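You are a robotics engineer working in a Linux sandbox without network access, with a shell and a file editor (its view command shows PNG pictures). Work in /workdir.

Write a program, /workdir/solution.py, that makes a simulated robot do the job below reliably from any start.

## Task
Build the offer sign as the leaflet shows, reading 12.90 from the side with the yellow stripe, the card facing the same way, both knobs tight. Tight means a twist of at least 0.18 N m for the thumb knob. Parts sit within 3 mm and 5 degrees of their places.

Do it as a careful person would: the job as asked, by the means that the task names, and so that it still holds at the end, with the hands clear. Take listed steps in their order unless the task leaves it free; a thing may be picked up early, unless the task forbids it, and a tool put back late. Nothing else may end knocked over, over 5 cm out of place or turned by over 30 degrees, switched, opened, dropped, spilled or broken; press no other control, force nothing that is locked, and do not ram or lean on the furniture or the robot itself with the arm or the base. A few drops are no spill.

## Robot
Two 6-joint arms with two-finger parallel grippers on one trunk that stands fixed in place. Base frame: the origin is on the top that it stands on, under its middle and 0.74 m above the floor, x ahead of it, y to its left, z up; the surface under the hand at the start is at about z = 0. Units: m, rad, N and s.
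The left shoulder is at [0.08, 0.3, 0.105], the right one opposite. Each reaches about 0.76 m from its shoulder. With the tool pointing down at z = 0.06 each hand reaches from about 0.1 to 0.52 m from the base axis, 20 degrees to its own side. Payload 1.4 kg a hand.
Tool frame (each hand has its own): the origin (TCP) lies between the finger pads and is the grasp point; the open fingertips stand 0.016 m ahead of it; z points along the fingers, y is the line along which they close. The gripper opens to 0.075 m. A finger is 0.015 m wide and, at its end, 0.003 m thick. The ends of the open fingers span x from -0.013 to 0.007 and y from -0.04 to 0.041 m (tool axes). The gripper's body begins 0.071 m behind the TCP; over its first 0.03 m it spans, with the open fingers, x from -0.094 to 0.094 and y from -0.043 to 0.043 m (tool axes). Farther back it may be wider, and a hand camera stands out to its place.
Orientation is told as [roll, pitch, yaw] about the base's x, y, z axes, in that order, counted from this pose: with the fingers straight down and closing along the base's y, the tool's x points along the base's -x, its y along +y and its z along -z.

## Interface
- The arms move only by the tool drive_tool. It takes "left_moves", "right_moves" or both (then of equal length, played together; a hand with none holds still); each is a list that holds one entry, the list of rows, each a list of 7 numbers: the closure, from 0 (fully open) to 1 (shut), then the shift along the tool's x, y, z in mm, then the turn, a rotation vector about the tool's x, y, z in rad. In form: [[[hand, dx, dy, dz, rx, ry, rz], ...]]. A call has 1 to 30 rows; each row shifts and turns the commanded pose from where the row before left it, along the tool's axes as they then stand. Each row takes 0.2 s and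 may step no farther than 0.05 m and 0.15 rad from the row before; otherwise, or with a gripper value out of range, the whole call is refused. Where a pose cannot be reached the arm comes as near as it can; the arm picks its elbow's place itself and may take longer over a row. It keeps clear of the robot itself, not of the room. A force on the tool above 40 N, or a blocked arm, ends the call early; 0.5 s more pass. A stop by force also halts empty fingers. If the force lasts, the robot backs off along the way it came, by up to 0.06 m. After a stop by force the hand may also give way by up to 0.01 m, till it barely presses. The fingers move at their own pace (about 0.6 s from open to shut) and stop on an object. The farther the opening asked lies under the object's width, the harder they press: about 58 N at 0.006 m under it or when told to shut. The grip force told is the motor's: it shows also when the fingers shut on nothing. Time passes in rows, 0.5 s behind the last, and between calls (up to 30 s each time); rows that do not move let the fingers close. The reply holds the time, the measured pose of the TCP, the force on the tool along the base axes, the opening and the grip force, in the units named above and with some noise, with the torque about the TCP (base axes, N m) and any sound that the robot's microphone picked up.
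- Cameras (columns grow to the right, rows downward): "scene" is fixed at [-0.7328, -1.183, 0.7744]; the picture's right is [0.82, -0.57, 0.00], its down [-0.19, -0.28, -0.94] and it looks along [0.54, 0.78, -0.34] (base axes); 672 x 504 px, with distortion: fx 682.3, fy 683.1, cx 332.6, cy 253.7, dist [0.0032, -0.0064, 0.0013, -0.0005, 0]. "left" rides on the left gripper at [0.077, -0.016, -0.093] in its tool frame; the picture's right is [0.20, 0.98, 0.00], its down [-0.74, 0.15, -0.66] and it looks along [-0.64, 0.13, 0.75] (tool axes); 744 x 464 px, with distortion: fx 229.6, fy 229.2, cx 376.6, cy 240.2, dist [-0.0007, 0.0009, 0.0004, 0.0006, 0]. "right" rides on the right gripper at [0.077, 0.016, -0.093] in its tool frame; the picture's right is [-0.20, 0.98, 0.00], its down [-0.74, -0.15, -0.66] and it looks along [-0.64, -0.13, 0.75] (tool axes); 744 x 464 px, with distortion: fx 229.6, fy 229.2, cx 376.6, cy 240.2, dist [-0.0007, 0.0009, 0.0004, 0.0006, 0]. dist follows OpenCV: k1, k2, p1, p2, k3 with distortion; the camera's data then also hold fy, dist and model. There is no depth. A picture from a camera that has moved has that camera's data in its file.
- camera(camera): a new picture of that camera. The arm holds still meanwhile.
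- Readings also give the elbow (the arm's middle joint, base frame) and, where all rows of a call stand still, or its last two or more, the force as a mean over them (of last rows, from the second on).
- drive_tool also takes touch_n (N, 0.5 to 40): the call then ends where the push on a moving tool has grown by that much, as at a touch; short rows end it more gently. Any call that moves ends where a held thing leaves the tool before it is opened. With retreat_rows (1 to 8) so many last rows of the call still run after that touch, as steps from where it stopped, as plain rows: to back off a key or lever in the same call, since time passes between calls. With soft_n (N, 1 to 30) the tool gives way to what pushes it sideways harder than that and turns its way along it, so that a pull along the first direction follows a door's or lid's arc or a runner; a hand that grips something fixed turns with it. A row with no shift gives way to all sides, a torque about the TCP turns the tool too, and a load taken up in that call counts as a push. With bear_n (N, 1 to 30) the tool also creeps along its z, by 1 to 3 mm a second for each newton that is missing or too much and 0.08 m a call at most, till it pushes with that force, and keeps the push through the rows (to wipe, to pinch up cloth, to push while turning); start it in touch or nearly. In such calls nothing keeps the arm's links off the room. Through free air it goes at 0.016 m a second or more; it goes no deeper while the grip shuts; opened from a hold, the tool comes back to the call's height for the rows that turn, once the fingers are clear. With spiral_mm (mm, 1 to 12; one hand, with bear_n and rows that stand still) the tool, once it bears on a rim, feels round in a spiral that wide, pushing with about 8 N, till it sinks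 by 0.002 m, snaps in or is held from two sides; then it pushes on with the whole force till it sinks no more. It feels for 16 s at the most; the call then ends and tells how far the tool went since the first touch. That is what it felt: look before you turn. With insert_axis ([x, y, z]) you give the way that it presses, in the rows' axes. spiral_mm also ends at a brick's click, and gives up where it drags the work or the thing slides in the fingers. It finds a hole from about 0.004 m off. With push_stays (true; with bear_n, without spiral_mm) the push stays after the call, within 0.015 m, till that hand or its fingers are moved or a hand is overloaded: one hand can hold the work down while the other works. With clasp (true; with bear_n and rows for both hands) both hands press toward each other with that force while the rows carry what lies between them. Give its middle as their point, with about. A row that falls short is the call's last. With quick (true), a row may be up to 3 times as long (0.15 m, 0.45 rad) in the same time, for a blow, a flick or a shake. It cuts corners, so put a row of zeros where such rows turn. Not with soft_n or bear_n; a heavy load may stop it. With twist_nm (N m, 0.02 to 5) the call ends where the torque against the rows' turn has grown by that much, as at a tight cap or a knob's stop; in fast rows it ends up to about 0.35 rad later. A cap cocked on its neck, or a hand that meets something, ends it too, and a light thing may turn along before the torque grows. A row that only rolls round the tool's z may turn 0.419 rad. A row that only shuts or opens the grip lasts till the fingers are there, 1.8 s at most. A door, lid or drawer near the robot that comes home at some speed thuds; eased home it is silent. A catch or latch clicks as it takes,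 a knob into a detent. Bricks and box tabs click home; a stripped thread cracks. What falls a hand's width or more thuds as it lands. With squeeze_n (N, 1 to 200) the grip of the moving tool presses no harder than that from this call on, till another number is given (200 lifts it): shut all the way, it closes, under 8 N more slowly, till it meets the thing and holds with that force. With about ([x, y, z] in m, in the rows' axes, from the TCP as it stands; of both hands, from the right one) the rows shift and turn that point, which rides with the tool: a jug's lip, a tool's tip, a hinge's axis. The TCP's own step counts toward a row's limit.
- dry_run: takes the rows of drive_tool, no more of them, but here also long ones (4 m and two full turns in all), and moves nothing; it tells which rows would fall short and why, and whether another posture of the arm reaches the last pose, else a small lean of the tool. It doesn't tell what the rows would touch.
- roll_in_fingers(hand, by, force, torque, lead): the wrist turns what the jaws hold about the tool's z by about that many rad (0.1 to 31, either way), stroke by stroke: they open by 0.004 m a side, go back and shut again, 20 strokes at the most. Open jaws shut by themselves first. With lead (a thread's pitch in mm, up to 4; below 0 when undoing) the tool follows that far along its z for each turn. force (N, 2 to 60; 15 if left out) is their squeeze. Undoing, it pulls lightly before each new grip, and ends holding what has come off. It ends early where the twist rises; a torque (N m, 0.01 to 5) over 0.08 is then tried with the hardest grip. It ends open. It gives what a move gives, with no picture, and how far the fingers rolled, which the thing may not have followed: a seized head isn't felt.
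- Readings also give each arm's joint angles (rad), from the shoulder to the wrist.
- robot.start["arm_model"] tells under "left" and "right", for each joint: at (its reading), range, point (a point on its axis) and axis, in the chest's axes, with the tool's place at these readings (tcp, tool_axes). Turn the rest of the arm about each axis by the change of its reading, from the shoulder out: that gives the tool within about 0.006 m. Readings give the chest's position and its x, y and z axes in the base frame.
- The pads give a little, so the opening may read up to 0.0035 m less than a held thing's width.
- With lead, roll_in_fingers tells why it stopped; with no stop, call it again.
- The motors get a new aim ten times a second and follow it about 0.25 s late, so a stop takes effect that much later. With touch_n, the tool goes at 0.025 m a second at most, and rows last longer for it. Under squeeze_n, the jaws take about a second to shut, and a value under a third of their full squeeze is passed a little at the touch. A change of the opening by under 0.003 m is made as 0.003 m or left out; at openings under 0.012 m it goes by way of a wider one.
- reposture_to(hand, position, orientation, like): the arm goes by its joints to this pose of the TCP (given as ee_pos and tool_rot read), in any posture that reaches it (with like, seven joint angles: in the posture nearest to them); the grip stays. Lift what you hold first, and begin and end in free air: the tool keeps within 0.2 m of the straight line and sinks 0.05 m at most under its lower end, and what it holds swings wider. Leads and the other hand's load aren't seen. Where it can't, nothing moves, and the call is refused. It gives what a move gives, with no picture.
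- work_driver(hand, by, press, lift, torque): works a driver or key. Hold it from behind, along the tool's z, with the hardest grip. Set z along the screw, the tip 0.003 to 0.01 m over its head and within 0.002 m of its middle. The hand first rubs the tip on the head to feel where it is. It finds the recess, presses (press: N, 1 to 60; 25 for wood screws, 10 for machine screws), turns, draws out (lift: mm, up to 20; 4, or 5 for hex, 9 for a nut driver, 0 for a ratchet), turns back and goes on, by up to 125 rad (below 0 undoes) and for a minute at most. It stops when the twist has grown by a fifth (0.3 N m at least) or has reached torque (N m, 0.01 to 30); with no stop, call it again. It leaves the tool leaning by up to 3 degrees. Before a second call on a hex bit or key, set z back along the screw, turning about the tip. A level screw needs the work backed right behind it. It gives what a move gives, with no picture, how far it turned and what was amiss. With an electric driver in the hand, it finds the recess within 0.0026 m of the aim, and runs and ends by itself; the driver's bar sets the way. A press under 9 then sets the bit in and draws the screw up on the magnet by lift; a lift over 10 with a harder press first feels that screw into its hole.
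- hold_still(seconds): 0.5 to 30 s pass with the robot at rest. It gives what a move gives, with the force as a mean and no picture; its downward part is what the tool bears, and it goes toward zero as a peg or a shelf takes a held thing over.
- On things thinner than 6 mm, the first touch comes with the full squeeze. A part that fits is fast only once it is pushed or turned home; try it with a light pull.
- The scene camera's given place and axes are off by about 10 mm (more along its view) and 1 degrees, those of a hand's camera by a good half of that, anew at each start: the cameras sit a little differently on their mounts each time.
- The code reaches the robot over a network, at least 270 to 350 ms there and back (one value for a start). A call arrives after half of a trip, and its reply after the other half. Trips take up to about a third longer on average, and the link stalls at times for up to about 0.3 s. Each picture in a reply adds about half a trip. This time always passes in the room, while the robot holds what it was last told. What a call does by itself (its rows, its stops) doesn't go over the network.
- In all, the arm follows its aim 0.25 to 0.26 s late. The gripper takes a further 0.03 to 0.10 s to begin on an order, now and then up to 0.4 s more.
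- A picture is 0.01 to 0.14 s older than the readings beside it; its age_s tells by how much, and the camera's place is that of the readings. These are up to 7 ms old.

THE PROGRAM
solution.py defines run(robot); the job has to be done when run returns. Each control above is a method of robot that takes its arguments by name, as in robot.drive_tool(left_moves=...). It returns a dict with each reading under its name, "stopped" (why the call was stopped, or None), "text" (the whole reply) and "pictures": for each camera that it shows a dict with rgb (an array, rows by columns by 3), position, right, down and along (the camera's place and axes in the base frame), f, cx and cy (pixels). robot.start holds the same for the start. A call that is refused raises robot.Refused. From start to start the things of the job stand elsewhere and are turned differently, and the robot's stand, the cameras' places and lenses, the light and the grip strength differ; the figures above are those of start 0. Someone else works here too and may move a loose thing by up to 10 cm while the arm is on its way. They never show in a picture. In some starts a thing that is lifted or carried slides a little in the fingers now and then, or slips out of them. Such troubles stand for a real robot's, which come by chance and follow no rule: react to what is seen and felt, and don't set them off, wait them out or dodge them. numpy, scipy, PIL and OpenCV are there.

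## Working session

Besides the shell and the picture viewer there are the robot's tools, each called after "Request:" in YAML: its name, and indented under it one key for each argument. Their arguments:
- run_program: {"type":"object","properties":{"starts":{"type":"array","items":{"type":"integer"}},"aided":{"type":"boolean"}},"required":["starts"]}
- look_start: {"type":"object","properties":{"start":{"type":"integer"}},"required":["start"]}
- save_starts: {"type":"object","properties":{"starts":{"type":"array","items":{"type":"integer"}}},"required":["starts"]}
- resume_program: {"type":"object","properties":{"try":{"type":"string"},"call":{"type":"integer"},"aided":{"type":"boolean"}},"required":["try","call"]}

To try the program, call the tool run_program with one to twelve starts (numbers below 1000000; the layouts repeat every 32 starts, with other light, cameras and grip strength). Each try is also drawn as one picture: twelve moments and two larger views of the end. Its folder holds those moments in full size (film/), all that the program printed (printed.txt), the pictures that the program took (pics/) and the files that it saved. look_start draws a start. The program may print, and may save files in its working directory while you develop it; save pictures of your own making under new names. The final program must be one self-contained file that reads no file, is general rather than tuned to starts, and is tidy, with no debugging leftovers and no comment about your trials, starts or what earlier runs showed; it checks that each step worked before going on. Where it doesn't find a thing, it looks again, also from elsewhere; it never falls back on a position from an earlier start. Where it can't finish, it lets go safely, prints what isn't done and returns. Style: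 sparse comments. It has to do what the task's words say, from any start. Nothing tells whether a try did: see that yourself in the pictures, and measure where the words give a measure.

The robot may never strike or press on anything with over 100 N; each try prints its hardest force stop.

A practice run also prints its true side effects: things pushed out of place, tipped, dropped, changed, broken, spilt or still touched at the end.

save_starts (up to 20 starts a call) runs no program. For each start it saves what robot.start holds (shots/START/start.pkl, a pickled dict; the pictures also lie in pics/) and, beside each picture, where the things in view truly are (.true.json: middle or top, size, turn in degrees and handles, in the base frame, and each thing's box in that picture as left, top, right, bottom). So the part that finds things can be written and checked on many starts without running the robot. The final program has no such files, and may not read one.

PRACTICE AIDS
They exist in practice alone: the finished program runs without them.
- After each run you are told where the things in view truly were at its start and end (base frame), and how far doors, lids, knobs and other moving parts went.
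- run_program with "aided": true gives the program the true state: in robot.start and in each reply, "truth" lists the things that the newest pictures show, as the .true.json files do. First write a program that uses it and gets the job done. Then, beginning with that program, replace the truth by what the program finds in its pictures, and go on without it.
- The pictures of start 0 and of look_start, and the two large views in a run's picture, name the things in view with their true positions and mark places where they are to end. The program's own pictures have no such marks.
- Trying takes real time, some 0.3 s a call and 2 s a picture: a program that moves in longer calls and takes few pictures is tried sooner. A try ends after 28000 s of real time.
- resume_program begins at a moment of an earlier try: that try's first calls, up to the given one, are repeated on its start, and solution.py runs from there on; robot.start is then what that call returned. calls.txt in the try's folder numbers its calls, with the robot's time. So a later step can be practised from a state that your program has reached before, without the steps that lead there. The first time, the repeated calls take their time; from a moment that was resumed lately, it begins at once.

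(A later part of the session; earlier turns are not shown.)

```bash
cd /workdir && cat src/m_handle.py src/n_seats.py dev/common.py dev/r_knob.py dev/r_tiles.py dev/r_card.py dev/r_rail.py dev/r_post.py dev/r_survey.py dev/off.py dev/lg.sh tools/build.py
```

```text
# ---------------------------------------------------------------- picking up and putting down

IN_HAND = np.array([1.5, 0.3, 1.5, 10, 30, 10]) * 1e-3
SEATED = np.array([1, 0.7, 1, 10, 5, 10]) * 1e-3
PADS = frame(TIP)


def foot_points(shape):
    return grid([-0.5, 0.5], [0], [-0.5]) * shape.size


class Handler(Grasper):
    """Takes parts up and brings them to their seats, guided by the cameras."""

    def fetch(self, thing, plan):
        arm, gap, drive = plan.arm, plan.width + OPENING, self.drive
        self.park(self.other(arm))
        drive.grip(arm, gap)
        self.go(arm, arm.solve(self.way_out(arm, thing, thing.T, thing.T @ plan.grasp, gap)))
        note("near", self.look(arm)[thing], thing)
        drive.line(arm, thing.T @ plan.grasp, push=0)
        note("at", self.look(arm)[thing], thing)
        drive.settle(arm, thing.T @ plan.grasp, grid([0], [0], [0.016]), 0.0012, tries=3)
        drive.grip(arm, 0, 200 if thing.shape.size[0] > 0.2 or thing.shape in (POST, KNOB) else 30)
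        note("gap", arm.gap, None)
        if not -0.005 < arm.gap - plan.width < 0.003:
            raise Trouble(f"the {thing.name} is not between the fingers")
        slip = between(PADS, inv(arm.tool()) @ thing.T @ plan.grasp @ PADS) * [1, 0, 1, 0, 1, 0]
        self.put(thing, nudged(PADS, slip) @ inv(plan.grasp @ PADS), IN_HAND, arm, TIP)
        arm.held = thing
        drive.line(arm, shifted(arm.tool(), LIFT[0]))
        note("lifted", self.look(arm)[thing], thing)

    def watch(self, arm, seat):
        """Bring the other arm's camera to where it sees the held thing meet its seat, across this arm's view."""
        thing, watcher = arm.held, self.other(arm)
        corners = grid([-0.5, 0, 0.5], [-0.5, 0.5], [0]) * (thing.shape.size + 0.004) - thing.shape.size[2] / 2 * EZ
        points = np.vstack(apply(seat.poses()[[0, 1]], corners))
        own_ray = unit(pos(arm.tool() @ arm.lens()) - points.mean(0))

        def merit(shown, rays, q):
            ray = rays.mean(1)
            return (3 * np.minimum(2 * shown.mean(1), 0.7 + 0.3 * shown.mean(1)) * ramp(norm(ray), 0.75, 0.2)
                    * (0.3 + 0.7 * norm(np.cross(unit(ray), own_ray))) * ramp(unit(ray)[:, 2], 1.2, 0.7)
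                    * ramp(pos(watcher.tool(q))[:, 2], 0.04, 0.16))

        centres, radii = arm.balls(arm.solve(seat.poses()[-1] @ inv(thing.T)), FULL_GAP)
        taboo = [(frame(centre), np.full(3, radius)) for centre, radius in zip(centres, radii) if radius > 0.015]
        q, worth = self.viewpoint(watcher, points, merit, [thing], taboo)
        note("watch", worth, None)
        if worth > 0.3:
            self.go(watcher, q)

    def look_with_both(self, arm, thing):
        shares = [self.look(each)[thing] for each in (self.other(arm), arm)]
        note("both", [share or 0 for share in shares], thing)
        return max(share or 0 for share in shares)

    def align(self, arm, T):
        thing = arm.held
        points = foot_points(thing.shape)
        for _ in range(3):
            self.look_with_both(arm, thing)
            if norm((apply(thing.pose(), points) - apply(T, points)) * [1, 1, 0.3]).max() < 0.0009:
                break
            self.drive.settle(arm, T @ inv(thing.T), apply(thing.T, points), 0.0007)

    def hover(self, arm, seat):
        self.go(arm, arm.solve(seat.poses()[0] @ inv(arm.held.T)))
        self.watch(arm, seat)
        self.align(arm, seat.poses()[0])

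    def above(self, arm, T):
        """How far the held thing's foot is above where it would be at T."""
        points = foot_points(arm.held.shape)
        return (apply(arm.held.pose(), points) - apply(T, points))[:, 2].mean()

    def wiggle(self, arm, T, radius, depth=0.004):
        """Circle the held thing about its place, bearing down lightly, so that it drops in where it fits."""
        thing = arm.held
        level = shifted(T, (self.above(arm, T) - depth) * EZ)
        angles = np.arange(29) * np.pi / 4 + RNG.uniform(0, 2 * np.pi)
        size = np.interp(np.arange(29), [0, 20, 24, 28], [0.2, 1, 1, 0]) * radius
        moves = np.zeros((29, 6))
        moves[:, :3] = size[:, None] * rot(2, angles)[..., 0] * [0.5 if thing in self.tiles else 1, 1, 1] @ axes(T).T
        moves[:, 5] = size * np.sin(0.37 * angles) * min(1 / thing.shape.size[0], 12)
        self.drive.follow(arm, self.drive.reach(arm, nudged(level, moves) @ inv(thing.T)), push=0, rest=1)

    def lower(self, arm, seat):
        thing = arm.held
        for k in range(1, len(seat.path)):
            T = seat.poses()[k]
            self.drive.line(arm, shifted(T, -0.002 * EZ * (seat.path[k, 2] == 0)) @ inv(thing.T), 0.002, push=0)
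            note("down %.3f" % seat.path[k][2], self.above(arm, T), thing)
            for radius in (0.002, 0.0035, 0.005, None):
                if self.above(arm, T) < 0.0035:
                    break
                if radius is None:
                    raise Trouble(f"the {thing.name} does not go in")
                self.wiggle(arm, T, radius)
                note(" wiggled", self.above(arm, T), thing)
        self.look_with_both(arm, thing)
        if thing in self.tiles:
            self.drive.settle(arm, seat.poses()[-1] @ inv(thing.T), pos(thing.T)[None], 0.0012, tries=3)

    def release(self, arm, T):
        thing = arm.held
        self.drive.grip(arm, arm.gap + OPENING + 0.002)
        self.put(thing, T, SEATED)
        arm.held = None
        self.drive.line(arm, self.way_out(arm, thing, T, arm.tool(), arm.gap, alone=False))
        note("released", self.look(arm)[thing], thing)
# ---------------------------------------------------------------- where the parts go

PRICE = "12.90"
TILE_PLACES = dict(zip(PRICE, np.array([-63.5, -30, -3.5, 23.5, 60.5]) * MM))
FEET = {POST: 0.014, TILE_RAIL: 0.04, CARD_RAIL: 0.094, CARD: 0.105, TOP_RAIL: 0.162, KNOB: 0.174}
FEET.update(dict.fromkeys(TILES.values(), 0.048))
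SHOULDER, STUD_TOP = 0.162, 0.184


def place(shape, x=0, yaw=0):
    """A part's place in the frame of the base."""
    return frame((x, 0, FEET[shape] + (shape.size[2] - BASE.size[2]) / 2), rot(2, yaw))


def rises(*heights):
    return np.outer(heights, EZ)


def post_seats(base, x):
    return [Seat(base, place(POST, x, yaw), rises(0.03, 0.015, 0)) for yaw in np.arange(4) * QUARTER]


def rail_seats(base, shape, drops):
    heights = np.r_[STUD_TOP + np.array([0.007, -0.007]), SHOULDER - np.arange(0.007, 0.2, 0.025)]
    heights -= FEET[shape]
    return [Seat(base, place(shape, 0, yaw), rises(*heights[heights > drop + 0.004], drop), 25 * drop)
            for yaw in (0, np.pi) for drop in drops]


def tile_seats(rail, mark):
    """Each tile comes down clear of its inner neighbour; the outer ones close up before they enter the groove."""
    shape, x = TILES[mark], TILE_PLACES[mark]
    clear = 0.0045 * np.sign(x) * (mark != ".")
    path = [(clear, 0, 0.056), (clear, 0, 0.01), (0, 0, 0.01) if mark in "10" else (clear, 0, 0), (0, 0, 0)]
    return [Seat(rail, inv(place(TILE_RAIL)) @ place(shape, x), path[:3 + (mark != ".")])]


def card_seats(rail):
    return [Seat(rail, inv(place(CARD_RAIL)) @ place(CARD), rises(0.014, 0))]


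def knob_seats(base, x):
    return [Seat(base, place(KNOB, x, yaw), rises(0.02, 0)) for yaw in np.arange(12) * np.pi / 6]
import pickle, time, io, os, sys, traceback
NAMES={'sign base':'base','post holder':'holder','sign post':'post','offer card':'card','thumb knob':'knob','offer sign leaflet':'leaflet'}
def tname(n): return NAMES.get(n,'tile' if n.endswith('tile') else n)
class Rec:
    """counts calls, keeps the truth"""
    def __init__(self, robot):
        self._r=robot; self.start=robot.start; self.Refused=robot.Refused; self.n=0; self.log=[]; self.truth={}; self.last=robot.start
        self._t(robot.start)
    def _t(self,r):
        for t in r.get('truth') or []:
            for k in [k for k,o in self.truth.items() if k[0]==t['name'] and (t['name'] not in('sign post','thumb knob') or np.linalg.norm(np.subtract(o['centre'],t['centre']))<0.02)]: del self.truth[k]
            self.truth[(t['name'],tuple(t['centre']))]=t
        if r.get('truth') is not None: self.now=r['truth']
    def __getattr__(self,n):
        f=getattr(self._r,n)
        def g(**kw):
            try: r=f(**kw)
            except self.Refused as e:
                print('REFUSED',n,e);raise
            self.n+=1;self._t(r)
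            if n!='camera': self.last=r
            if r.get('stopped'): print('STOP',self.n,r['stopped'])
            odd=[l for l in r.get('text','').split('\n') if any(w in l for w in('reach','sound','hear','short','clear of'))]
            if odd: print('ODD',self.n,odd)
            return r
        return g
def shapes():
    out={k:v for k,v in globals().items() if isinstance(v,Shape)};out.update({'T'+k:v for k,v in TILES.items()});return out
class Pk(pickle.Pickler):
    def persistent_id(self,o):
        if isinstance(o,Shape): return ('shape',[k for k,v in shapes().items() if v is o][0])
        if isinstance(o,Rec): return ('robot',0)
        if isinstance(o,type) and globals().get(o.__name__) is o and o.__module__==Shape.__module__: return ('cls',o.__name__)
        return None
class Upk(pickle.Unpickler):
    robot=None
    def persistent_load(self,p): return shapes()[p[1]] if p[0]=='shape' else globals()[p[1]] if p[0]=='cls' else self.robot
def dump(job,name,keep=None):
    j=copy.copy(job);j.pools={}
    def slim(p):
        p=copy.copy(p)
        for k in('colours','free','window'): p.__dict__.pop(k,None)
        return p
    j.pictures=[slim(p) for p in (job.pictures if keep is None else job.pictures[-keep:])];j.windows={a:slim(p) for a,p in job.windows.items()}
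    j.truth=list(job.drive.robot.truth.values());j.call=job.drive.robot.n
    with open(name,'wb') as f: Pk(f).dump(j)
def restore(name,robot=None):
    u=Upk(open(name,'rb'));u.robot=robot;j=u.load();j.pools={a:posture_pool(a,25000) for a in j.arms}
    if robot is not None: robot.n=j.call;j.drive.take(robot.start)
    return j
def tpose(t): return frame(t['centre'],rot(2,np.radians(t['yaw'])))
def compare(job,truth):
    tb=[t for t in truth if t['name']=='sign base'][0];G=tpose(tb)@inv(job.base.T);out=[]
    for t in truth:
        c=[x for x in job.things if x.name.split(' of')[0]==tname(t['name']) or (tname(t['name'])=='tile' and x.name.startswith('tile ') and x.name!='tile rail')]
        if not c: continue
        c=[x for x in c if x.T is not None]
        if not c: out.append((t['name'],None));continue
        x=min(c,key=lambda x:norm(pos(G@x.pose())-t['centre']));P=G@x.pose()
        out.append((t['name'],(pos(P)-t['centre'])/MM,np.degrees(wrap(yaw_of(P)-np.radians(t['yaw']))),x))
    return out
JOB=[None];TILT=[0];LOG=[None]
def say(*a):
    if LOG[0] is None: LOG[0]=open('log.txt','w')
    print(*a,file=LOG[0],flush=True)
def r1(v,k=1000): return np.round(np.asarray(v,float)*k,1).tolist()
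def truth_of(job,thing):
    """true pose (yaw only) in the belief's frame, from the newest reply that listed it"""
    rob=job.drive.robot;tr=list(rob.truth.values());tb=[t for t in tr if t['name']=='sign base']
    if not tb: return None
    G=job.base.T@inv(tpose(tb[0]));P=thing.pose()
    c=[t for t in getattr(rob,'now',[]) if tname(t['name'])==thing.name]
    if not c: return None
    t=min(c,key=lambda t:norm(pos(G@tpose(t))-pos(P)));T=G@tpose(t);TILT[0]=t.get('tilt')
    return T if norm(pos(T)-pos(P))<0.05 else None
def note(what,val,thing):
    job=JOB[0];s='%4d %s %s'%(job.drive.robot.n,what,np.round(val,4) if val is not None else None)
    if thing is not None and thing.T is not None:
        B=inv(job.base.T);P=B@thing.pose();T=truth_of(job,thing)
        s+=' %s bel %s tilt %s yaw %.1f'%(thing.name,r1(pos(P)+[0,0,.018]),r1(P[:2,2]),np.degrees(yaw_of(P)))
        if T is not None: s+=' err %s %.1f t%s'%(r1(pos(P)-pos(B@T)),np.degrees(wrap(yaw_of(P)-yaw_of(B@T),QUARTER)),TILT[0])
    say(s)
def resume(path,robot,cls):
    robot=Rec(robot);job=restore(path,robot);job.__class__=cls;JOB[0]=job
    for t in job.truth: robot.truth[(t['name'],tuple(t['centre']))]=t
    return robot,job
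def fix_gauge(job):
    job.correct(np.eye(len(job.cov))[job.base.slots],1e10*np.eye(6),np.zeros(6))
MARK=dict(one='1',two='2',nine='9',zero='0',three='3',six='6',point='.')
def true_tiles(job):
    tr=list(job.drive.robot.truth.values());G=job.base.T@inv(tpose([t for t in tr if t['name']=='sign base'][0]));out={}
    for t in tr:
        if tname(t['name'])=='tile':
            m=MARK[t['name'].split()[1]];T=G@tpose(t);x=min(job.tiles,key=lambda x:norm(pos(x.T)-pos(T)));x.shape=TILES[m];job.put(x,T);out[m]=x
    return out
def install(job,thing,seats):
    for _ in range(4):
        plan=job.plan(thing,seats);arm,seat=plan.arm,plan.seat;t=seat.poses()[-1]@plan.grasp
        say('PLAN',thing.name,arm.name,round(plan.cost,2),'w',plan.width,'final',seat.final,'tilt',int(np.degrees(np.arccos(-t[2,2]))*np.sign(t[2,0]+1e-9)),r1(apply(plan.grasp,TIP)))
        job.fetch(thing,plan)
        if seat.final:
            job.hover(arm,seat);job.lower(arm,seat);job.release(arm,seat.bearer.T@seat.local);note('watched',job.look(job.other(arm))[thing],thing);return
        job.go(arm,arm.solve(seat.poses()[0]@inv(thing.T)));note('over',job.look(arm)[thing],thing)
        job.drive.line(arm,shifted(seat.poses()[-1],-0.002*EZ)@inv(thing.T),push=0);note('set',None,thing)
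        job.release(arm,seat.poses()[-1]);job.put(thing,seat.poses()[-1]);note('again',job.look(arm)[thing],thing)
def sweep(job,arm,knob,T,grasp):
    yaws=np.arange(0,-4*np.pi,-0.1);tools=frame(pos(T),rot(2,yaws))@grasp;q=arm.solve(tools);ok=within_limits(q,0.08)
    ok[ok]=job.clearance(arm,q[ok],0.04,job.obstacles([knob]),working=True,alone=True)>TIGHTEST
    best=[]
    for good,run in itertools.groupby(range(len(yaws)),lambda k:ok[k]):
        run=list(run)
        if good and len(run)>len(best): best=run
    return yaws[best]
def twist(job,arm):
    d=job.drive;tau=STIFFNESS*(arm.aim-d.neutral(arm,arm.q)-arm.lean*arm.lag);J=arm.jacobian(arm.q)
    p=apply(arm.tool(),TIP);w=np.linalg.solve(J.T,tau);return w[:3],w[3:]-np.cross(p,w[:3])
def run(robot):
    robot,job=resume('/workdir/runs/019_start1/top.pkl',robot,Handler);d=job.drive;job.pictures=[]
    try:
        knob=job.knobs[0];seats=knob_seats(job.base,-.1);plan=job.plan(knob,seats);arm=plan.arm
        job.fetch(knob,plan);T=seats[0].poses()[-1]
        up=frame(R=rot(2,yaw_of(knob.pose())));grasp=inv(knob.T)
        yaws=sweep(job,arm,knob,T,grasp);say('sweep',yaws[0],yaws[-1],arm.name,grasp[2,:3])
        for tilt in range(-45,50,8): say(tilt,len(sweep(job,arm,knob,T,frame(TIP*0-[0,0,.003],rot(1,np.radians(tilt))@DOWN)@frame(-TIP))))
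        seat=Seat(job.base,inv(job.base.T)@frame(pos(T),rot(2,yaws[0])),rises(.017,.004))
        job.hover(arm,seat)
        for h in (.011,.008,.005,.002):
            d.line(arm,shifted(seat.poses()[-1],(h-.004)*EZ)@inv(knob.T),0.002,push=0);note('down %g'%h,None,knob);say(twist(job,arm))
        job.look_with_both(arm,knob);dump(job,'on.pkl',6)
        for k in range(3):
            z=knob.pose()[2,3]-0.003
            d.follow(arm,d.reach(arm,frame(np.r_[pos(T)[:2],z],rot(2,yaws))@grasp),push=np.zeros(6)+1e-9);note('turned',None,knob);say(twist(job,arm),robot.last[arm.name+'_wrist_torque'])
            job.look_with_both(arm,knob)
            z=knob.pose()[2,3];d.grip(arm,0.041)
            d.follow(arm,d.reach(arm,frame(np.r_[pos(T)[:2],z],rot(2,yaws[::-1]))@grasp));note('back',None,knob);job.look_with_both(arm,knob)
            d.grip(arm,0,12);note('gap',arm.gap,knob)
    except Exception: print(traceback.format_exc()[-400:])
    dump(job,'end.pkl')
def run(robot):
    robot,job=resume('/workdir/runs/014_start1/rail.pkl',robot,Handler);d=job.drive;job.pictures=[]
    rail=job.rails[0];rail.T=rail.T@frame(R=rot(2,np.pi));job.tile=true_tiles(job)
    try:
        for m in '.2910':
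            install(job,job.tile[m],tile_seats(rail,m));dump(job,'tile%s.pkl'%m,12)
        install(job,job.rails[1],rail_seats(job.base,CARD_RAIL,[0,.015]));job.rails[1].T=job.base.T@place(CARD_RAIL);dump(job,'cardrail.pkl',12)
        install(job,job.card,card_seats(job.rails[1]));dump(job,'card.pkl',12)
        install(job,job.rails[2],rail_seats(job.base,TOP_RAIL,[0]));dump(job,'top.pkl',12)
    except Exception: print(traceback.format_exc()[-700:])
    dump(job,'end.pkl')
def run(robot):
    robot,job=resume('/workdir/runs/018_start1/cardrail.pkl',robot,Handler);d=job.drive;job.pictures=[]
    job.rails[1].T=job.base.T@place(CARD_RAIL)
    try:
        install(job,job.card,card_seats(job.rails[1]));dump(job,'card.pkl',12)
        install(job,job.rails[2],rail_seats(job.base,TOP_RAIL,[0]));dump(job,'top.pkl',12)
    except Exception: print(traceback.format_exc()[-400:])
    dump(job,'end.pkl')
def run(robot):
    robot,job=resume('/workdir/runs/013_start1/posts.pkl',robot,Handler);d=job.drive;job.pictures=[]
    for post,x in zip(job.posts,(-.1,.1)): job.put(post,job.base.T@place(POST,x),SEATED)
    try:
        rail=job.rails[0]
        plan=job.plan(rail,rail_seats(job.base,TILE_RAIL,[0,.01,.02,.035,.06]));arm,seat=plan.arm,plan.seat
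        job.fetch(rail,plan);job.hover(arm,seat);dump(job,'hover.pkl')
        for k in range(1,len(seat.path)):
            T=seat.poses()[k];d.line(arm,T@inv(rail.T),0.002,push=0);note('down %.3f'%seat.path[k][2],rail.pose()[2,3]-T[2,3],rail)
            note(' look',job.look(arm)[rail],rail)
            if rail.pose()[2,3]-T[2,3]>0.004: raise Trouble('stuck')
        job.release(arm,seat.bearer.T@seat.local)
    except Exception: print(traceback.format_exc()[-700:])
    dump(job,'rail.pkl')
def run(robot):
    robot,job=resume('/workdir/runs/012_start1/survey.pkl',robot,Handler);d=job.drive;fix_gauge(job);job.pictures=[]
    try:
        for post,x in zip(job.posts,(-.1,.1)):
            plan=job.plan(post,post_seats(job.base,x));arm,seat=plan.arm,plan.seat
            job.fetch(post,plan);job.hover(arm,seat)
            for h in (0.020,0.013,0.006,-0.001,-0.004):
                d.line(arm,seat.bearer.T@shifted(seat.local,h*EZ)@inv(post.T),0.002,push=0);note('down %g'%h,None,post)
                note(' look',job.look(arm)[post],post)
            job.release(arm,seat.poses()[-1])
    except Exception: print(traceback.format_exc()[-700:])
    dump(job,'posts.pkl')
def run(robot):
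    robot=Rec(robot);t0=time.process_time();job=Surveyor(robot)
    P=print
    log=open('log.txt','w');globals()['print']=lambda *a:P(*a,file=log)
    try: job.survey()
    except Exception: P(traceback.format_exc()[-600:])
    dump(job,'survey.pkl')
    P('cpu',round(time.process_time()-t0),'calls',robot.n,'pics',len(job.pictures),os.getcwd(),os.path.exists('/workdir/src'))
    bad=[(n,r[0] is not None and np.round(r[0]).tolist()) for n,*r in compare(job,list(robot.truth.values())) if r[0] is None or norm(r[0])>(4 if 'leaf' not in n else 45)]
    P('BAD',bad);log.close()
import sys;sys.path.insert(0,'/workdir/tools');sys.path.insert(0,'/workdir/dev')
import build;build.load(['/workdir/dev/common.py'])
from sol import *
import sol,pickle,time,glob
from mont import mont
def draw(p,items,k=1,boxes=[],flip=True):
    im=cv2.resize(np.ascontiguousarray(p.rgb[...,::-1].astype(np.uint8)),None,fx=k,fy=k,interpolation=cv2.INTER_CUBIC)
    for shape,T in items:
        o=Outline(p,shape,T,boxes)
        if not len(o.points): continue
        u,n,J=o.project(T);d,w=o.nearest_edges(u,n,2)
        for ui,di,wi in zip(u,d,w):
            x,y=np.round((ui+.5)*k-.5).astype(int);c=(255,0,0) if wi==0 else (0,255,0) if abs(di)<.8 else (255,0,255)
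            if k>1: cv2.circle(im,(int(x),int(y)),1,c,-1)
            else: im[y:y+2,x:x+2]=c
    return im[::-1,::-1].copy() if flip else im
def cmap(p):
    pal=np.array([(255,0,0),(255,255,255),(0,0,255),(0,255,255),(0,255,0),(0,100,200),(0,0,0)],np.float32)
    return (np.clip(np.moveaxis(p.colours,0,-1).astype(np.float32).clip(0,1)@pal,0,255)*(.3+.7*p.free[...,None])).astype(np.uint8)[::-1,::-1].copy()
def crop(p,point,size=60,k=5,items=[],gamma=1):
    u=p.pixels(apply(inv(p.pose()),point));im=draw(p,items,k,flip=False)
    im=cv2.getRectSubPix(im,(size*k,size*k),tuple(((u+.5)*k).tolist()))[::-1,::-1].copy()
    return (255*(im/255.)**gamma).astype(np.uint8)
def latest(s,name='survey.pkl'): return sorted(glob.glob(f'/workdir/runs/*_start{s}/{name}'))[-1]
def lines(p,items,k,point,size):
    """zoomed crop with thin model edges"""
    u0=p.pixels(apply(inv(p.pose()),point));M=np.array([[k,0,size*k/2-k*u0[0]],[0,k,size*k/2-k*u0[1]]])
    im=cv2.warpAffine(np.ascontiguousarray(p.rgb[...,::-1]),M,(size*k,size*k),flags=cv2.INTER_CUBIC)
    for shape,T in items:
        o=Outline(p,shape,T,[])
        if len(o.points):
            for u in o.project(T)[0]: cv2.circle(im,tuple(np.round((M@np.r_[u,1])*4).astype(int).tolist()),5,(0,255,0) if shape is not BASE else (255,0,255),-1,cv2.LINE_AA,2)
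    return im[::-1,::-1].copy()
def sheet(ims,n,name='a'):
    ims=list(ims)
    while len(ims)%n: ims.append(ims[0]*0)
    cv2.imwrite(f'/workdir/view/{name}.png',np.vstack([np.hstack(ims[k:k+n]) for k in range(0,len(ims),n)]))
#!/bin/bash
d=${1:-$(ls -d /workdir/runs/*/ | tail -1)}
grep -v -E ' (look|near|at|gap|over|again|set|released) ' $d/log.txt | sed 's/, / /g'
import glob,sys,os
def source(extra=()):
    return '\n\n'.join(open(f).read().rstrip('\n')+'\n' for f in sorted(glob.glob('/workdir/src/[a-z]_*.py'))+list(extra))
def load(extra=()):
    """build the library as module 'sol'"""
    os.makedirs('/tmp/b',exist_ok=True);p='/tmp/b/sol%d.py'%os.getpid();open(p,'w').write(source(extra))
    import importlib.util
    sp=importlib.util.spec_from_file_location('sol',p);m=importlib.util.module_from_spec(sp);sys.modules['sol']=m;sp.loader.exec_module(m)
    import numpy as np;np.set_printoptions(precision=4,suppress=True,linewidth=170)
    return m
if __name__=='__main__':
    open('/workdir/solution.py','w').write(source(sys.argv[1:]))
```

```bash
cd /workdir && cat runs/020_start1/log.txt; ls runs/020_start1 runs/020_start1/pics | head -50; cat runs/020_start1/printed.txt | tail -30; ls view tools data | head -100
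```

```text
 561 near 0.5435 knob bel [-128.0, -168.0, 8.4] tilt [3.2, 1.8] yaw 110.2 err [-1.0, -1.0, -1.6] -10.8 t0
 563 at 0.6 knob bel [-127.9, -168.0, 8.5] tilt [2.8, 1.7] yaw 110.4 err [-0.9, -1.0, -1.5] -10.6 t0
 567 gap 0.0269
 569 lifted 0.871 knob bel [-126.2, -165.4, 36.6] tilt [30.3, -15.3] yaw 110.7 err [-1.2, -0.4, 0.6] -10.3 t1
sweep -4.9 -6.1000000000000005 left [-0.54010561  0.00361614 -0.84158948]
-45 24
-37 24
-29 24
-21 22
-13 16
-5 0
3 0
11 0
19 3
27 5
35 5
43 5
 570 watch 2.8243
 573 both [0.    0.871] knob bel [-100.5, -3.0, 202.5] tilt [2.3, -4.5] yaw 169.6 err [-1.5, -1.0, 0.5] -10.4 t3
 581 both [0.    0.871] knob bel [-100.5, -1.3, 201.2] tilt [0.6, 2.7] yaw 170.1 err [-1.5, -2.3, 0.2] -9.9 t3
 589 both [0.     0.8387] knob bel [-101.0, -0.1, 198.7] tilt [3.7, 5.0] yaw 170.4 err [-2.0, -2.1, 0.7] -9.6 t3
 596 down 0.011 None knob bel [-102.5, -2.2, 193.3] tilt [0.4, 1.8] yaw 170.1 err [-1.5, -2.2, 0.3] -9.9 t3
(array([ 2.04232648, -2.49580307,  3.70904494]), array([ 0.92620278,  0.69966126, -0.01381565]))
 597 down 0.008 None knob bel [-102.1, -0.7, 193.1] tilt [-0.8, -3.6] yaw 170.3 err [-2.1, -1.7, -0.9] -9.7 t3
(array([ 1.80267861, -3.0079674 ,  1.97262403]), array([0.83694869, 0.56793964, 0.00913609]))
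 598 down 0.005 None knob bel [-100.3, -0.3, 193.0] tilt [-8.0, -6.9] yaw 170.2 err [-1.3, -3.3, -1.0] -9.8 t4
(array([ 0.62791463, -0.63703308, -1.84644736]), array([-0.02872979,  0.01621214, -0.01353464]))
 599 down 0.002 None knob bel [-100.5, -0.2, 189.1] tilt [-5.4, -0.1] yaw 170.2 err [-1.5, -1.2, -0.9] -9.8 t0
(array([-1.11442059,  0.17513098, -3.14717724]), array([-0.37960282, -0.4765701 ,  0.07543935]))
 601 both [0.     0.2903] knob bel [-100.2, 0.2, 190.0] tilt [-8.7, -5.2] yaw 170.3 err [-1.2, -0.8, -0.0] -9.7 t0
 602 turned None knob bel [-99.7, 0.1, 189.9] tilt [-6.8, -9.3] yaw 101.8 err [-0.7, 2.1, -0.1] -10.2 t1
(array([ 2.18924685, -1.1766937 ,  0.90989105]), array([ 0.49551816,  0.47828129, -0.40314311])) [0.01, -0.04, 0.04]
 604 both [0.7143 0.5806] knob bel [-101.1, -1.2, 190.5] tilt [-6.0, -5.3] yaw 101.6 err [-2.1, 0.8, 0.5] -9.4 t1
 606 back None knob bel [-100.9, -1.5, 189.8] tilt [10.6, 9.6] yaw 170.0 err [-0.9, -1.5, -0.2] -31.0 t0
 608 both [0.     0.4808] knob bel [-100.6, -0.7, 190.4] tilt [7.1, 6.3] yaw 170.2 err [-0.6, -0.7, 0.4] -30.8 t0
 609 gap 0.0266 knob bel [-100.2, -0.7, 189.6] tilt [7.9, 8.4] yaw 170.1 err [-0.2, -0.7, -0.4] -30.9 t0
 610 turned None knob bel [-101.3, -0.0, 189.4] tilt [1.9, -17.5] yaw 102.0 err [-0.3, 1.0, -0.6] -31.0 t1
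(array([ 5.35229416, -2.17363387,  3.10608506]), array([ 0.89437502,  1.21657031, -0.81194404])) [0.11, -0.01, 0.05]
 612 both [0.9286 0.6667] knob bel [-102.0, -1.1, 190.1] tilt [2.2, -11.2] yaw 101.8 err [-1.0, -0.1, 0.1] -31.2 t1
 614 back None knob bel [-100.2, -1.2, 190.5] tilt [8.0, 2.0] yaw 170.3 err [-0.2, -1.2, 0.5] 37.3 t0
 616 both [0.     0.2692] knob bel [-100.2, -0.3, 191.5] tilt [2.9, -2.4] yaw 170.4 err [-0.2, -0.3, 1.5] 37.4 t0
 617 gap 0.0273 knob bel [-100.2, 0.2, 190.7] tilt [4.9, 0.1] yaw 170.3 err [-0.2, 0.2, 0.7] 37.3 t0
 618 turned None knob bel [-100.6, 0.8, 190.6] tilt [2.5, -12.9] yaw 101.7 err [-0.6, 0.8, 1.6] 36.7 t0
(array([-0.03827857,  0.58495615, -1.8463555 ]), array([-0.22882619,  0.0404034 , -0.03634887])) [0.07, -0.06, 0.09]
 620 both [0.9286 0.0323] knob bel [-100.8, -0.6, 191.1] tilt [1.2, -6.1] yaw 101.7 err [-0.8, -0.6, 2.1] 36.7 t0
 622 back None knob bel [-101.6, -2.5, 190.4] tilt [11.9, 6.2] yaw 170.0 err [-1.6, -2.5, 1.4] 15.0 t0
 624 both [0.     0.5192] knob bel [-101.4, -1.4, 191.1] tilt [7.1, 4.0] yaw 170.1 err [-1.4, -1.4, 2.1] 15.1 t0
 625 gap 0.0276 knob bel [-101.2, -1.3, 190.7] tilt [9.5, 5.5] yaw 170.1 err [-1.2, -1.3, 1.7] 15.1 t0
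runs/020_start1:
calls.txt
end.pkl
film
film.png
log.txt
on.pkl
pics
printed.txt
solution.py

runs/020_start1/pics:
617_right.json
617_right.png
623_left.json
623_left.png
625_left.json
625_left.png
631_left.json
631_left.png
634_right.json
634_right.png
635_left.json
635_left.png
642_right.json
642_right.png
643_left.json
643_left.png
650_right.json
650_right.png
651_left.json
651_left.png
663_right.json
663_right.png
664_left.json
664_left.png
666_right.json
666_right.png
667_left.json
667_left.png
670_right.json
670_right.png
671_left.json
671_left.png
674_right.json
674_right.png
675_left.json
675_left.png
678_right.json
678_right.png
data:
layouts.json
s0.pkl
s1.pkl
s2.pkl
s3.pkl
s30.pkl
s4.pkl
s5.pkl
s6.pkl
s7.pkl
s8.pkl
s9.pkl

tools:
a_geom.py
build.py
fingerfit.py
fingerfit2.py
fit0.py
kin0.py
lib0.py
mont.py
plan_view.py
truth.py
zoom.py

view:
a.png
b.png
```

```bash
cd /workdir && cat > dev/v6.py <<'E'
from off import *
job=restore('/workdir/runs/020_start1/end.pkl')
print(len(job.pictures))
ims=[]
for k,p in enumerate(job.pictures):
    pt=apply(job.base.T,[-0.1,0,0.19-0.018]) if k>2 else apply(job.base.T,[-0.128,-0.168,0.01-0.018])
    d=norm(pos(p.pose())-pt)
    print(k,p.arm.name,round(d,3))
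    if k in (0,1,2,3,4,9,10,11,12,13,14,15):
        size=int(0.075/d*230)
        im=crop(p,pt,size,5,gamma=0.6)
        ims.append(cv2.resize(im,(400,400),interpolation=cv2.INTER_CUBIC))
sheet(ims,4)
print([t for t in job.truth if 'knob' in t['name']])
E
cd dev && python v6.py
```

```text
23
0 left 0.152
1 left 0.133
2 left 0.144
3 right 0.228
4 left 0.139
5 right 0.228
6 left 0.137
7 right 0.228
8 left 0.136
9 right 0.228
10 left 0.133
11 right 0.228
12 left 0.133
13 right 0.228
14 left 0.133
15 right 0.228
16 left 0.134
17 right 0.228
18 left 0.133
19 right 0.228
20 left 0.133
21 right 0.228
22 left 0.135
[{'name': 'thumb knob', 'centre': [0.082, 0.078, 0.01], 'size': [0.028, 0.028, 0.02], 'yaw': 121.0, 'tilt': 0, 'foot_top_z': [0.0, 0.02]}, {'name': 'thumb knob', 'centre': [0.085, 0.075, 0.036], 'size': [0.028, 0.028, 0.02], 'yaw': 121.0, 'tilt': 1, 'foot_top_z': [0.026, 0.047]}, {'name': 'thumb knob', 'centre': [0.154, 0.312, 0.01], 'size': [0.028, 0.028, 0.02], 'yaw': -22.0, 'tilt': 0, 'foot_top_z': [0.0, 0.02]}, {'name': 'thumb knob', 'centre': [0.25, 0.05, 0.189], 'size': [0.028, 0.028, 0.02], 'yaw': -25.0, 'tilt': 0, 'foot_top_z': [0.179, 0.199]}]
```

View /workdir/view/a.png

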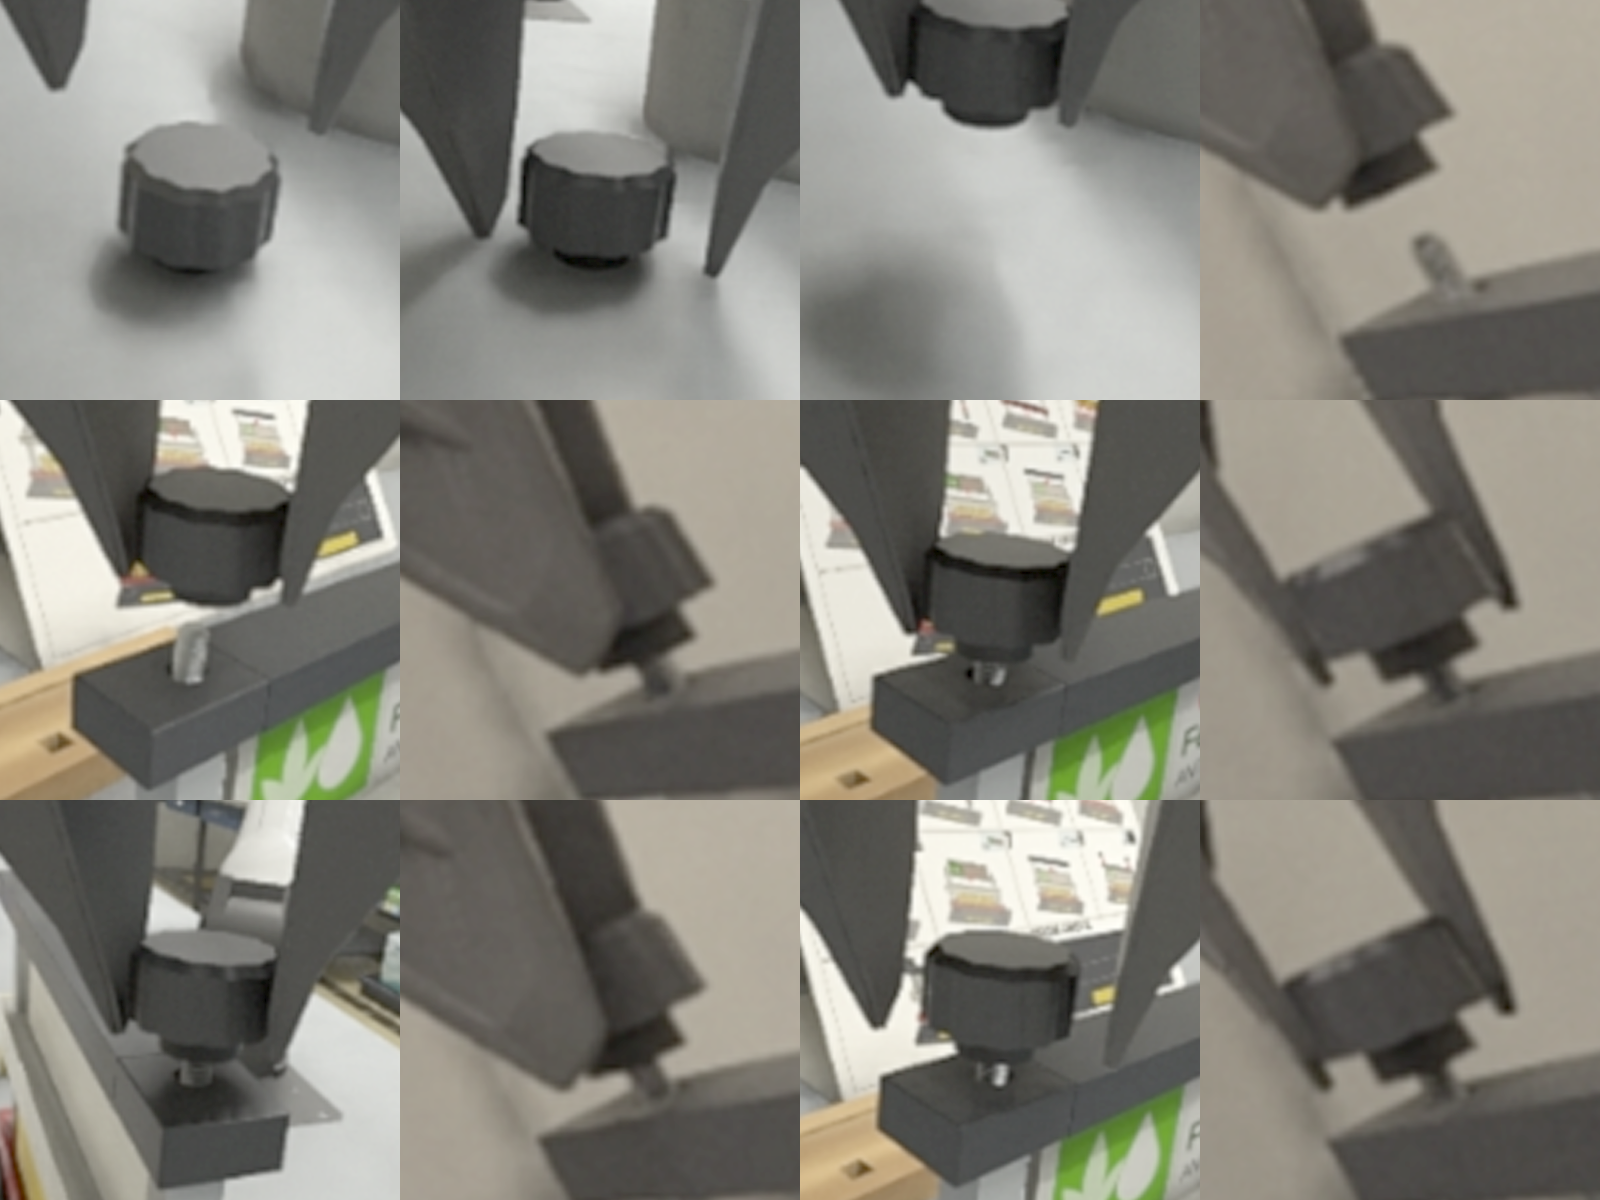

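```bash
cd /workdir && cat > dev/v6.py <<'E'
from off import *
job=restore('/workdir/runs/020_start1/end.pkl')
def knob(r=13.6,z0=7,z1=18.7,rt=12.6,rh=8):
    s=Shape((28,28,20),DARK).rod(r,z0,z1,rims=2).rod(rt,z1,20,rims=1).rod(rh,0,z0,rims=2).box((23,23,13),(0,0,7),edges=False).box((11,11,7),edges=False,painted=False)
    return s
ims=[]
K=knob()
for k,pt in ((0,[-0.127,-0.167,0.01]),(1,[-0.127,-0.167,0.01]),(4,[-0.099,-0.002,.202]),(3,[-0.099,-0.002,.202]),(10,[-.099,.001,.190]),(11,[-.099,-.002,.190])):
    p=job.pictures[k];T=job.base.T@frame(np.array(pt)-[0,0,.018])
    cov=np.diag(np.array([2,2,2,20,20,1])**2*1e-6)
    o=Outline(p,K,T,[]);T2,_,_,sup=o.refine(o.search(T,cov),T,cov)
    print(k,sup,r1(between(T,T2)))
    d=norm(pos(p.pose())-pos(T));size=int(0.05/d*230)
    ims.append(cv2.resize((255*(lines(p,[(K,T2)],8,pos(T),size)/255.)**.6).astype(np.uint8),(560,560)))
sheet(ims,3)
E
cd dev && python v6.py
```

```text
0 0.6290322580645161 [0.6, 3.8, 0.8, 10.8, 50.1, -0.0]
1 0.532258064516129 [0.9, 4.5, 0.6, 19.2, 0.6, 0.0]
4 0.7058823529411765 [-4.5, 4.1, 1.7, -29.5, 5.5, 0.1]
3 0.5454545454545454 [-0.1, -0.2, 0.4, -7.4, -8.4, -0.0]
10 0.7 [1.9, -1.5, -1.1, -1.2, 4.3, 0.0]
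11 0.5 [0.9, 1.2, 0.3, 6.0, 8.4, -0.0]
```

View /workdir/view/a.png

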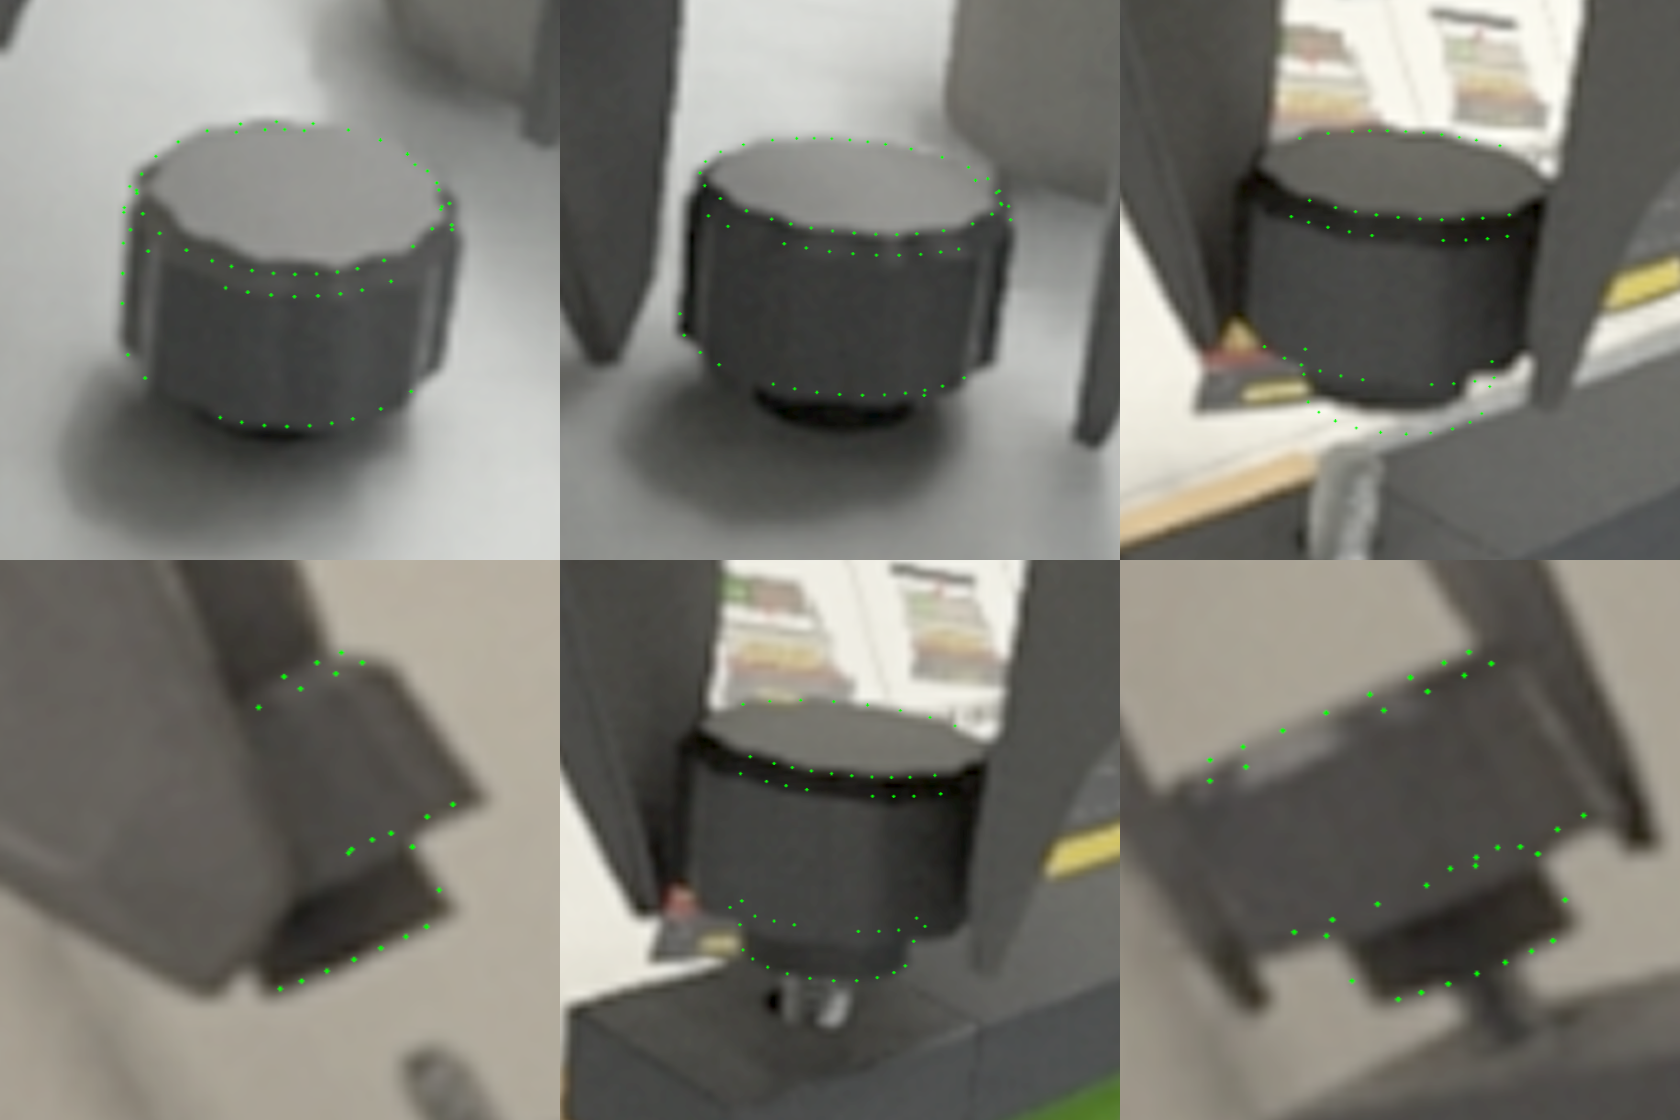

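```bash
cd /workdir && python - <<'E'
import re
p='src/c_shapes.py';s=open(p).read()
a=s.index("    def rod(self");b=s.index("    @cached_property\n    def rim")
s=s[:a]+'''    def rod(self, radius, foot, top):
        for spoke, before, after in zip(SPOKES, np.roll(FACETS, 1, 0), FACETS):
            self.edge(radius * spoke + foot * EZ, radius * spoke + top * EZ, before, after, outline_only=True)
        return self

    def ring(self, radius, z, face):
        for a, b, facet in zip(SPOKES, np.roll(SPOKES, -1, 0), FACETS):
            self.edge(radius * a + z * EZ, radius * b + z * EZ, facet, face)
        return self

'''+s[b:]
s=s.replace("QUARTER = np.pi / 2\n","QUARTER = np.pi / 2\nSPOKES, FACETS = rot(2, (np.arange(24) + [[0], [0.5]]) * np.pi / 12)[..., 0]\n")
s=s.replace(".rod(3, 148, 170, rims=1)",".rod(3, 148, 170).ring(3, 170, EZ)")
s=s.replace('''KNOB = Shape((28, 28, 20), DARK).rod(14, 6.5, 20, rims=2).box((23, 23, 20), edges=False)
''','''KNOB = (Shape((28, 28, 20), DARK).box((23, 23, 13.5), (0, 0, 6.5), edges=False, solid=False)
        .ring(12.7, 20, EZ).rod(13.7, 6.5, 18.5).ring(13.7, 6.5, -EZ).rod(8.7, 0, 6.5).ring(8.7, 0, -EZ))
for size, z in (((18, 18, 13), 6.5), ((25, 9, 13), 6.5), ((9, 25, 13), 6.5), ((12, 12, 6.5), 0)):
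    KNOB.box(size, (0, 0, z), edges=False, painted=False)
''')
s=s.replace("edges=True, foot=True, painted=True):","edges=True, foot=True, painted=True, solid=True):")
s=s.replace("        self.boxes = np.vstack([self.boxes, np.r_[self.point(middle), half * MM]])\n","        if solid:\n            self.boxes = np.vstack([self.boxes, np.r_[self.point(middle), half * MM]])\n")
open(p,'w').write(s)
p='src/k_grasp.py';s=open(p).read()
s=s.replace("yield across, np.zeros(3), shape.size / 2, grid([0], [0], [-0.003, -0.006])","yield across, centre, np.array([0.014, 0.014, 0.0075]), grid([0], [0], [-0.005, -0.007])")
open(p,'w').write(s)
p='src/n_seats.py';s=open(p).read()
s=s.replace("KNOB: 0.174}","KNOB: 0.179}").replace("rises(0.02, 0)) for yaw in np.arange(12)","rises(0.012, 0)) for yaw in np.arange(12)")
open(p,'w').write(s)
E
cat > dev/v6.py <<'E'
from off import *
job=restore('/workdir/runs/020_start1/end.pkl')
ims=[]
K=KNOB;print(K.weight,len(grasps_of(K).poses))
for k,pt in ((0,[-0.127,-0.165,0.01]),(1,[-0.127,-0.165,0.01]),(4,[-0.099,-0.002,.202]),(3,[-0.099,-0.002,.202]),(10,[-.099,.001,.190]),(11,[-.099,-.002,.190])):
    p=job.pictures[k];T=job.base.T@frame(np.array(pt)-[0,0,.018])
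    cov=np.diag(np.array([2,2,2,20,20,1])**2*1e-6)
    o=Outline(p,K,T,[]);T2,_,_,sup=o.refine(o.search(T,cov),T,cov)
    print(k,sup,r1(between(T,T2)),len(o.points))
    d=norm(pos(p.pose())-pos(T));size=int(0.05/d*230)
    ims.append(cv2.resize((255*(lines(p,[(K,T2)],8,pos(T),size)/255.)**.6).astype(np.uint8),(400,400)))
sheet(ims,3)
E
cd dev && python v6.py
```

```text
0.09170682300000003 1248
0 0.8431372549019608 [-1.7, 4.0, 1.1, 31.9, -16.0, 0.0] 51
1 0.6938775510204082 [-1.7, 3.1, 0.2, 17.2, 2.8, -0.0] 49
4 0.6976744186046512 [-3.1, 3.0, 1.3, -17.9, -4.0, -0.1] 43
3 0.7894736842105263 [0.1, 0.0, 0.4, 0.0, 1.3, -0.0] 19
10 0.7441860465116279 [-1.2, 3.5, 0.4, 28.1, -0.7, -0.0] 43
11 0.7407407407407407 [0.3, 1.9, 0.4, 11.0, 3.7, -0.0] 27
```

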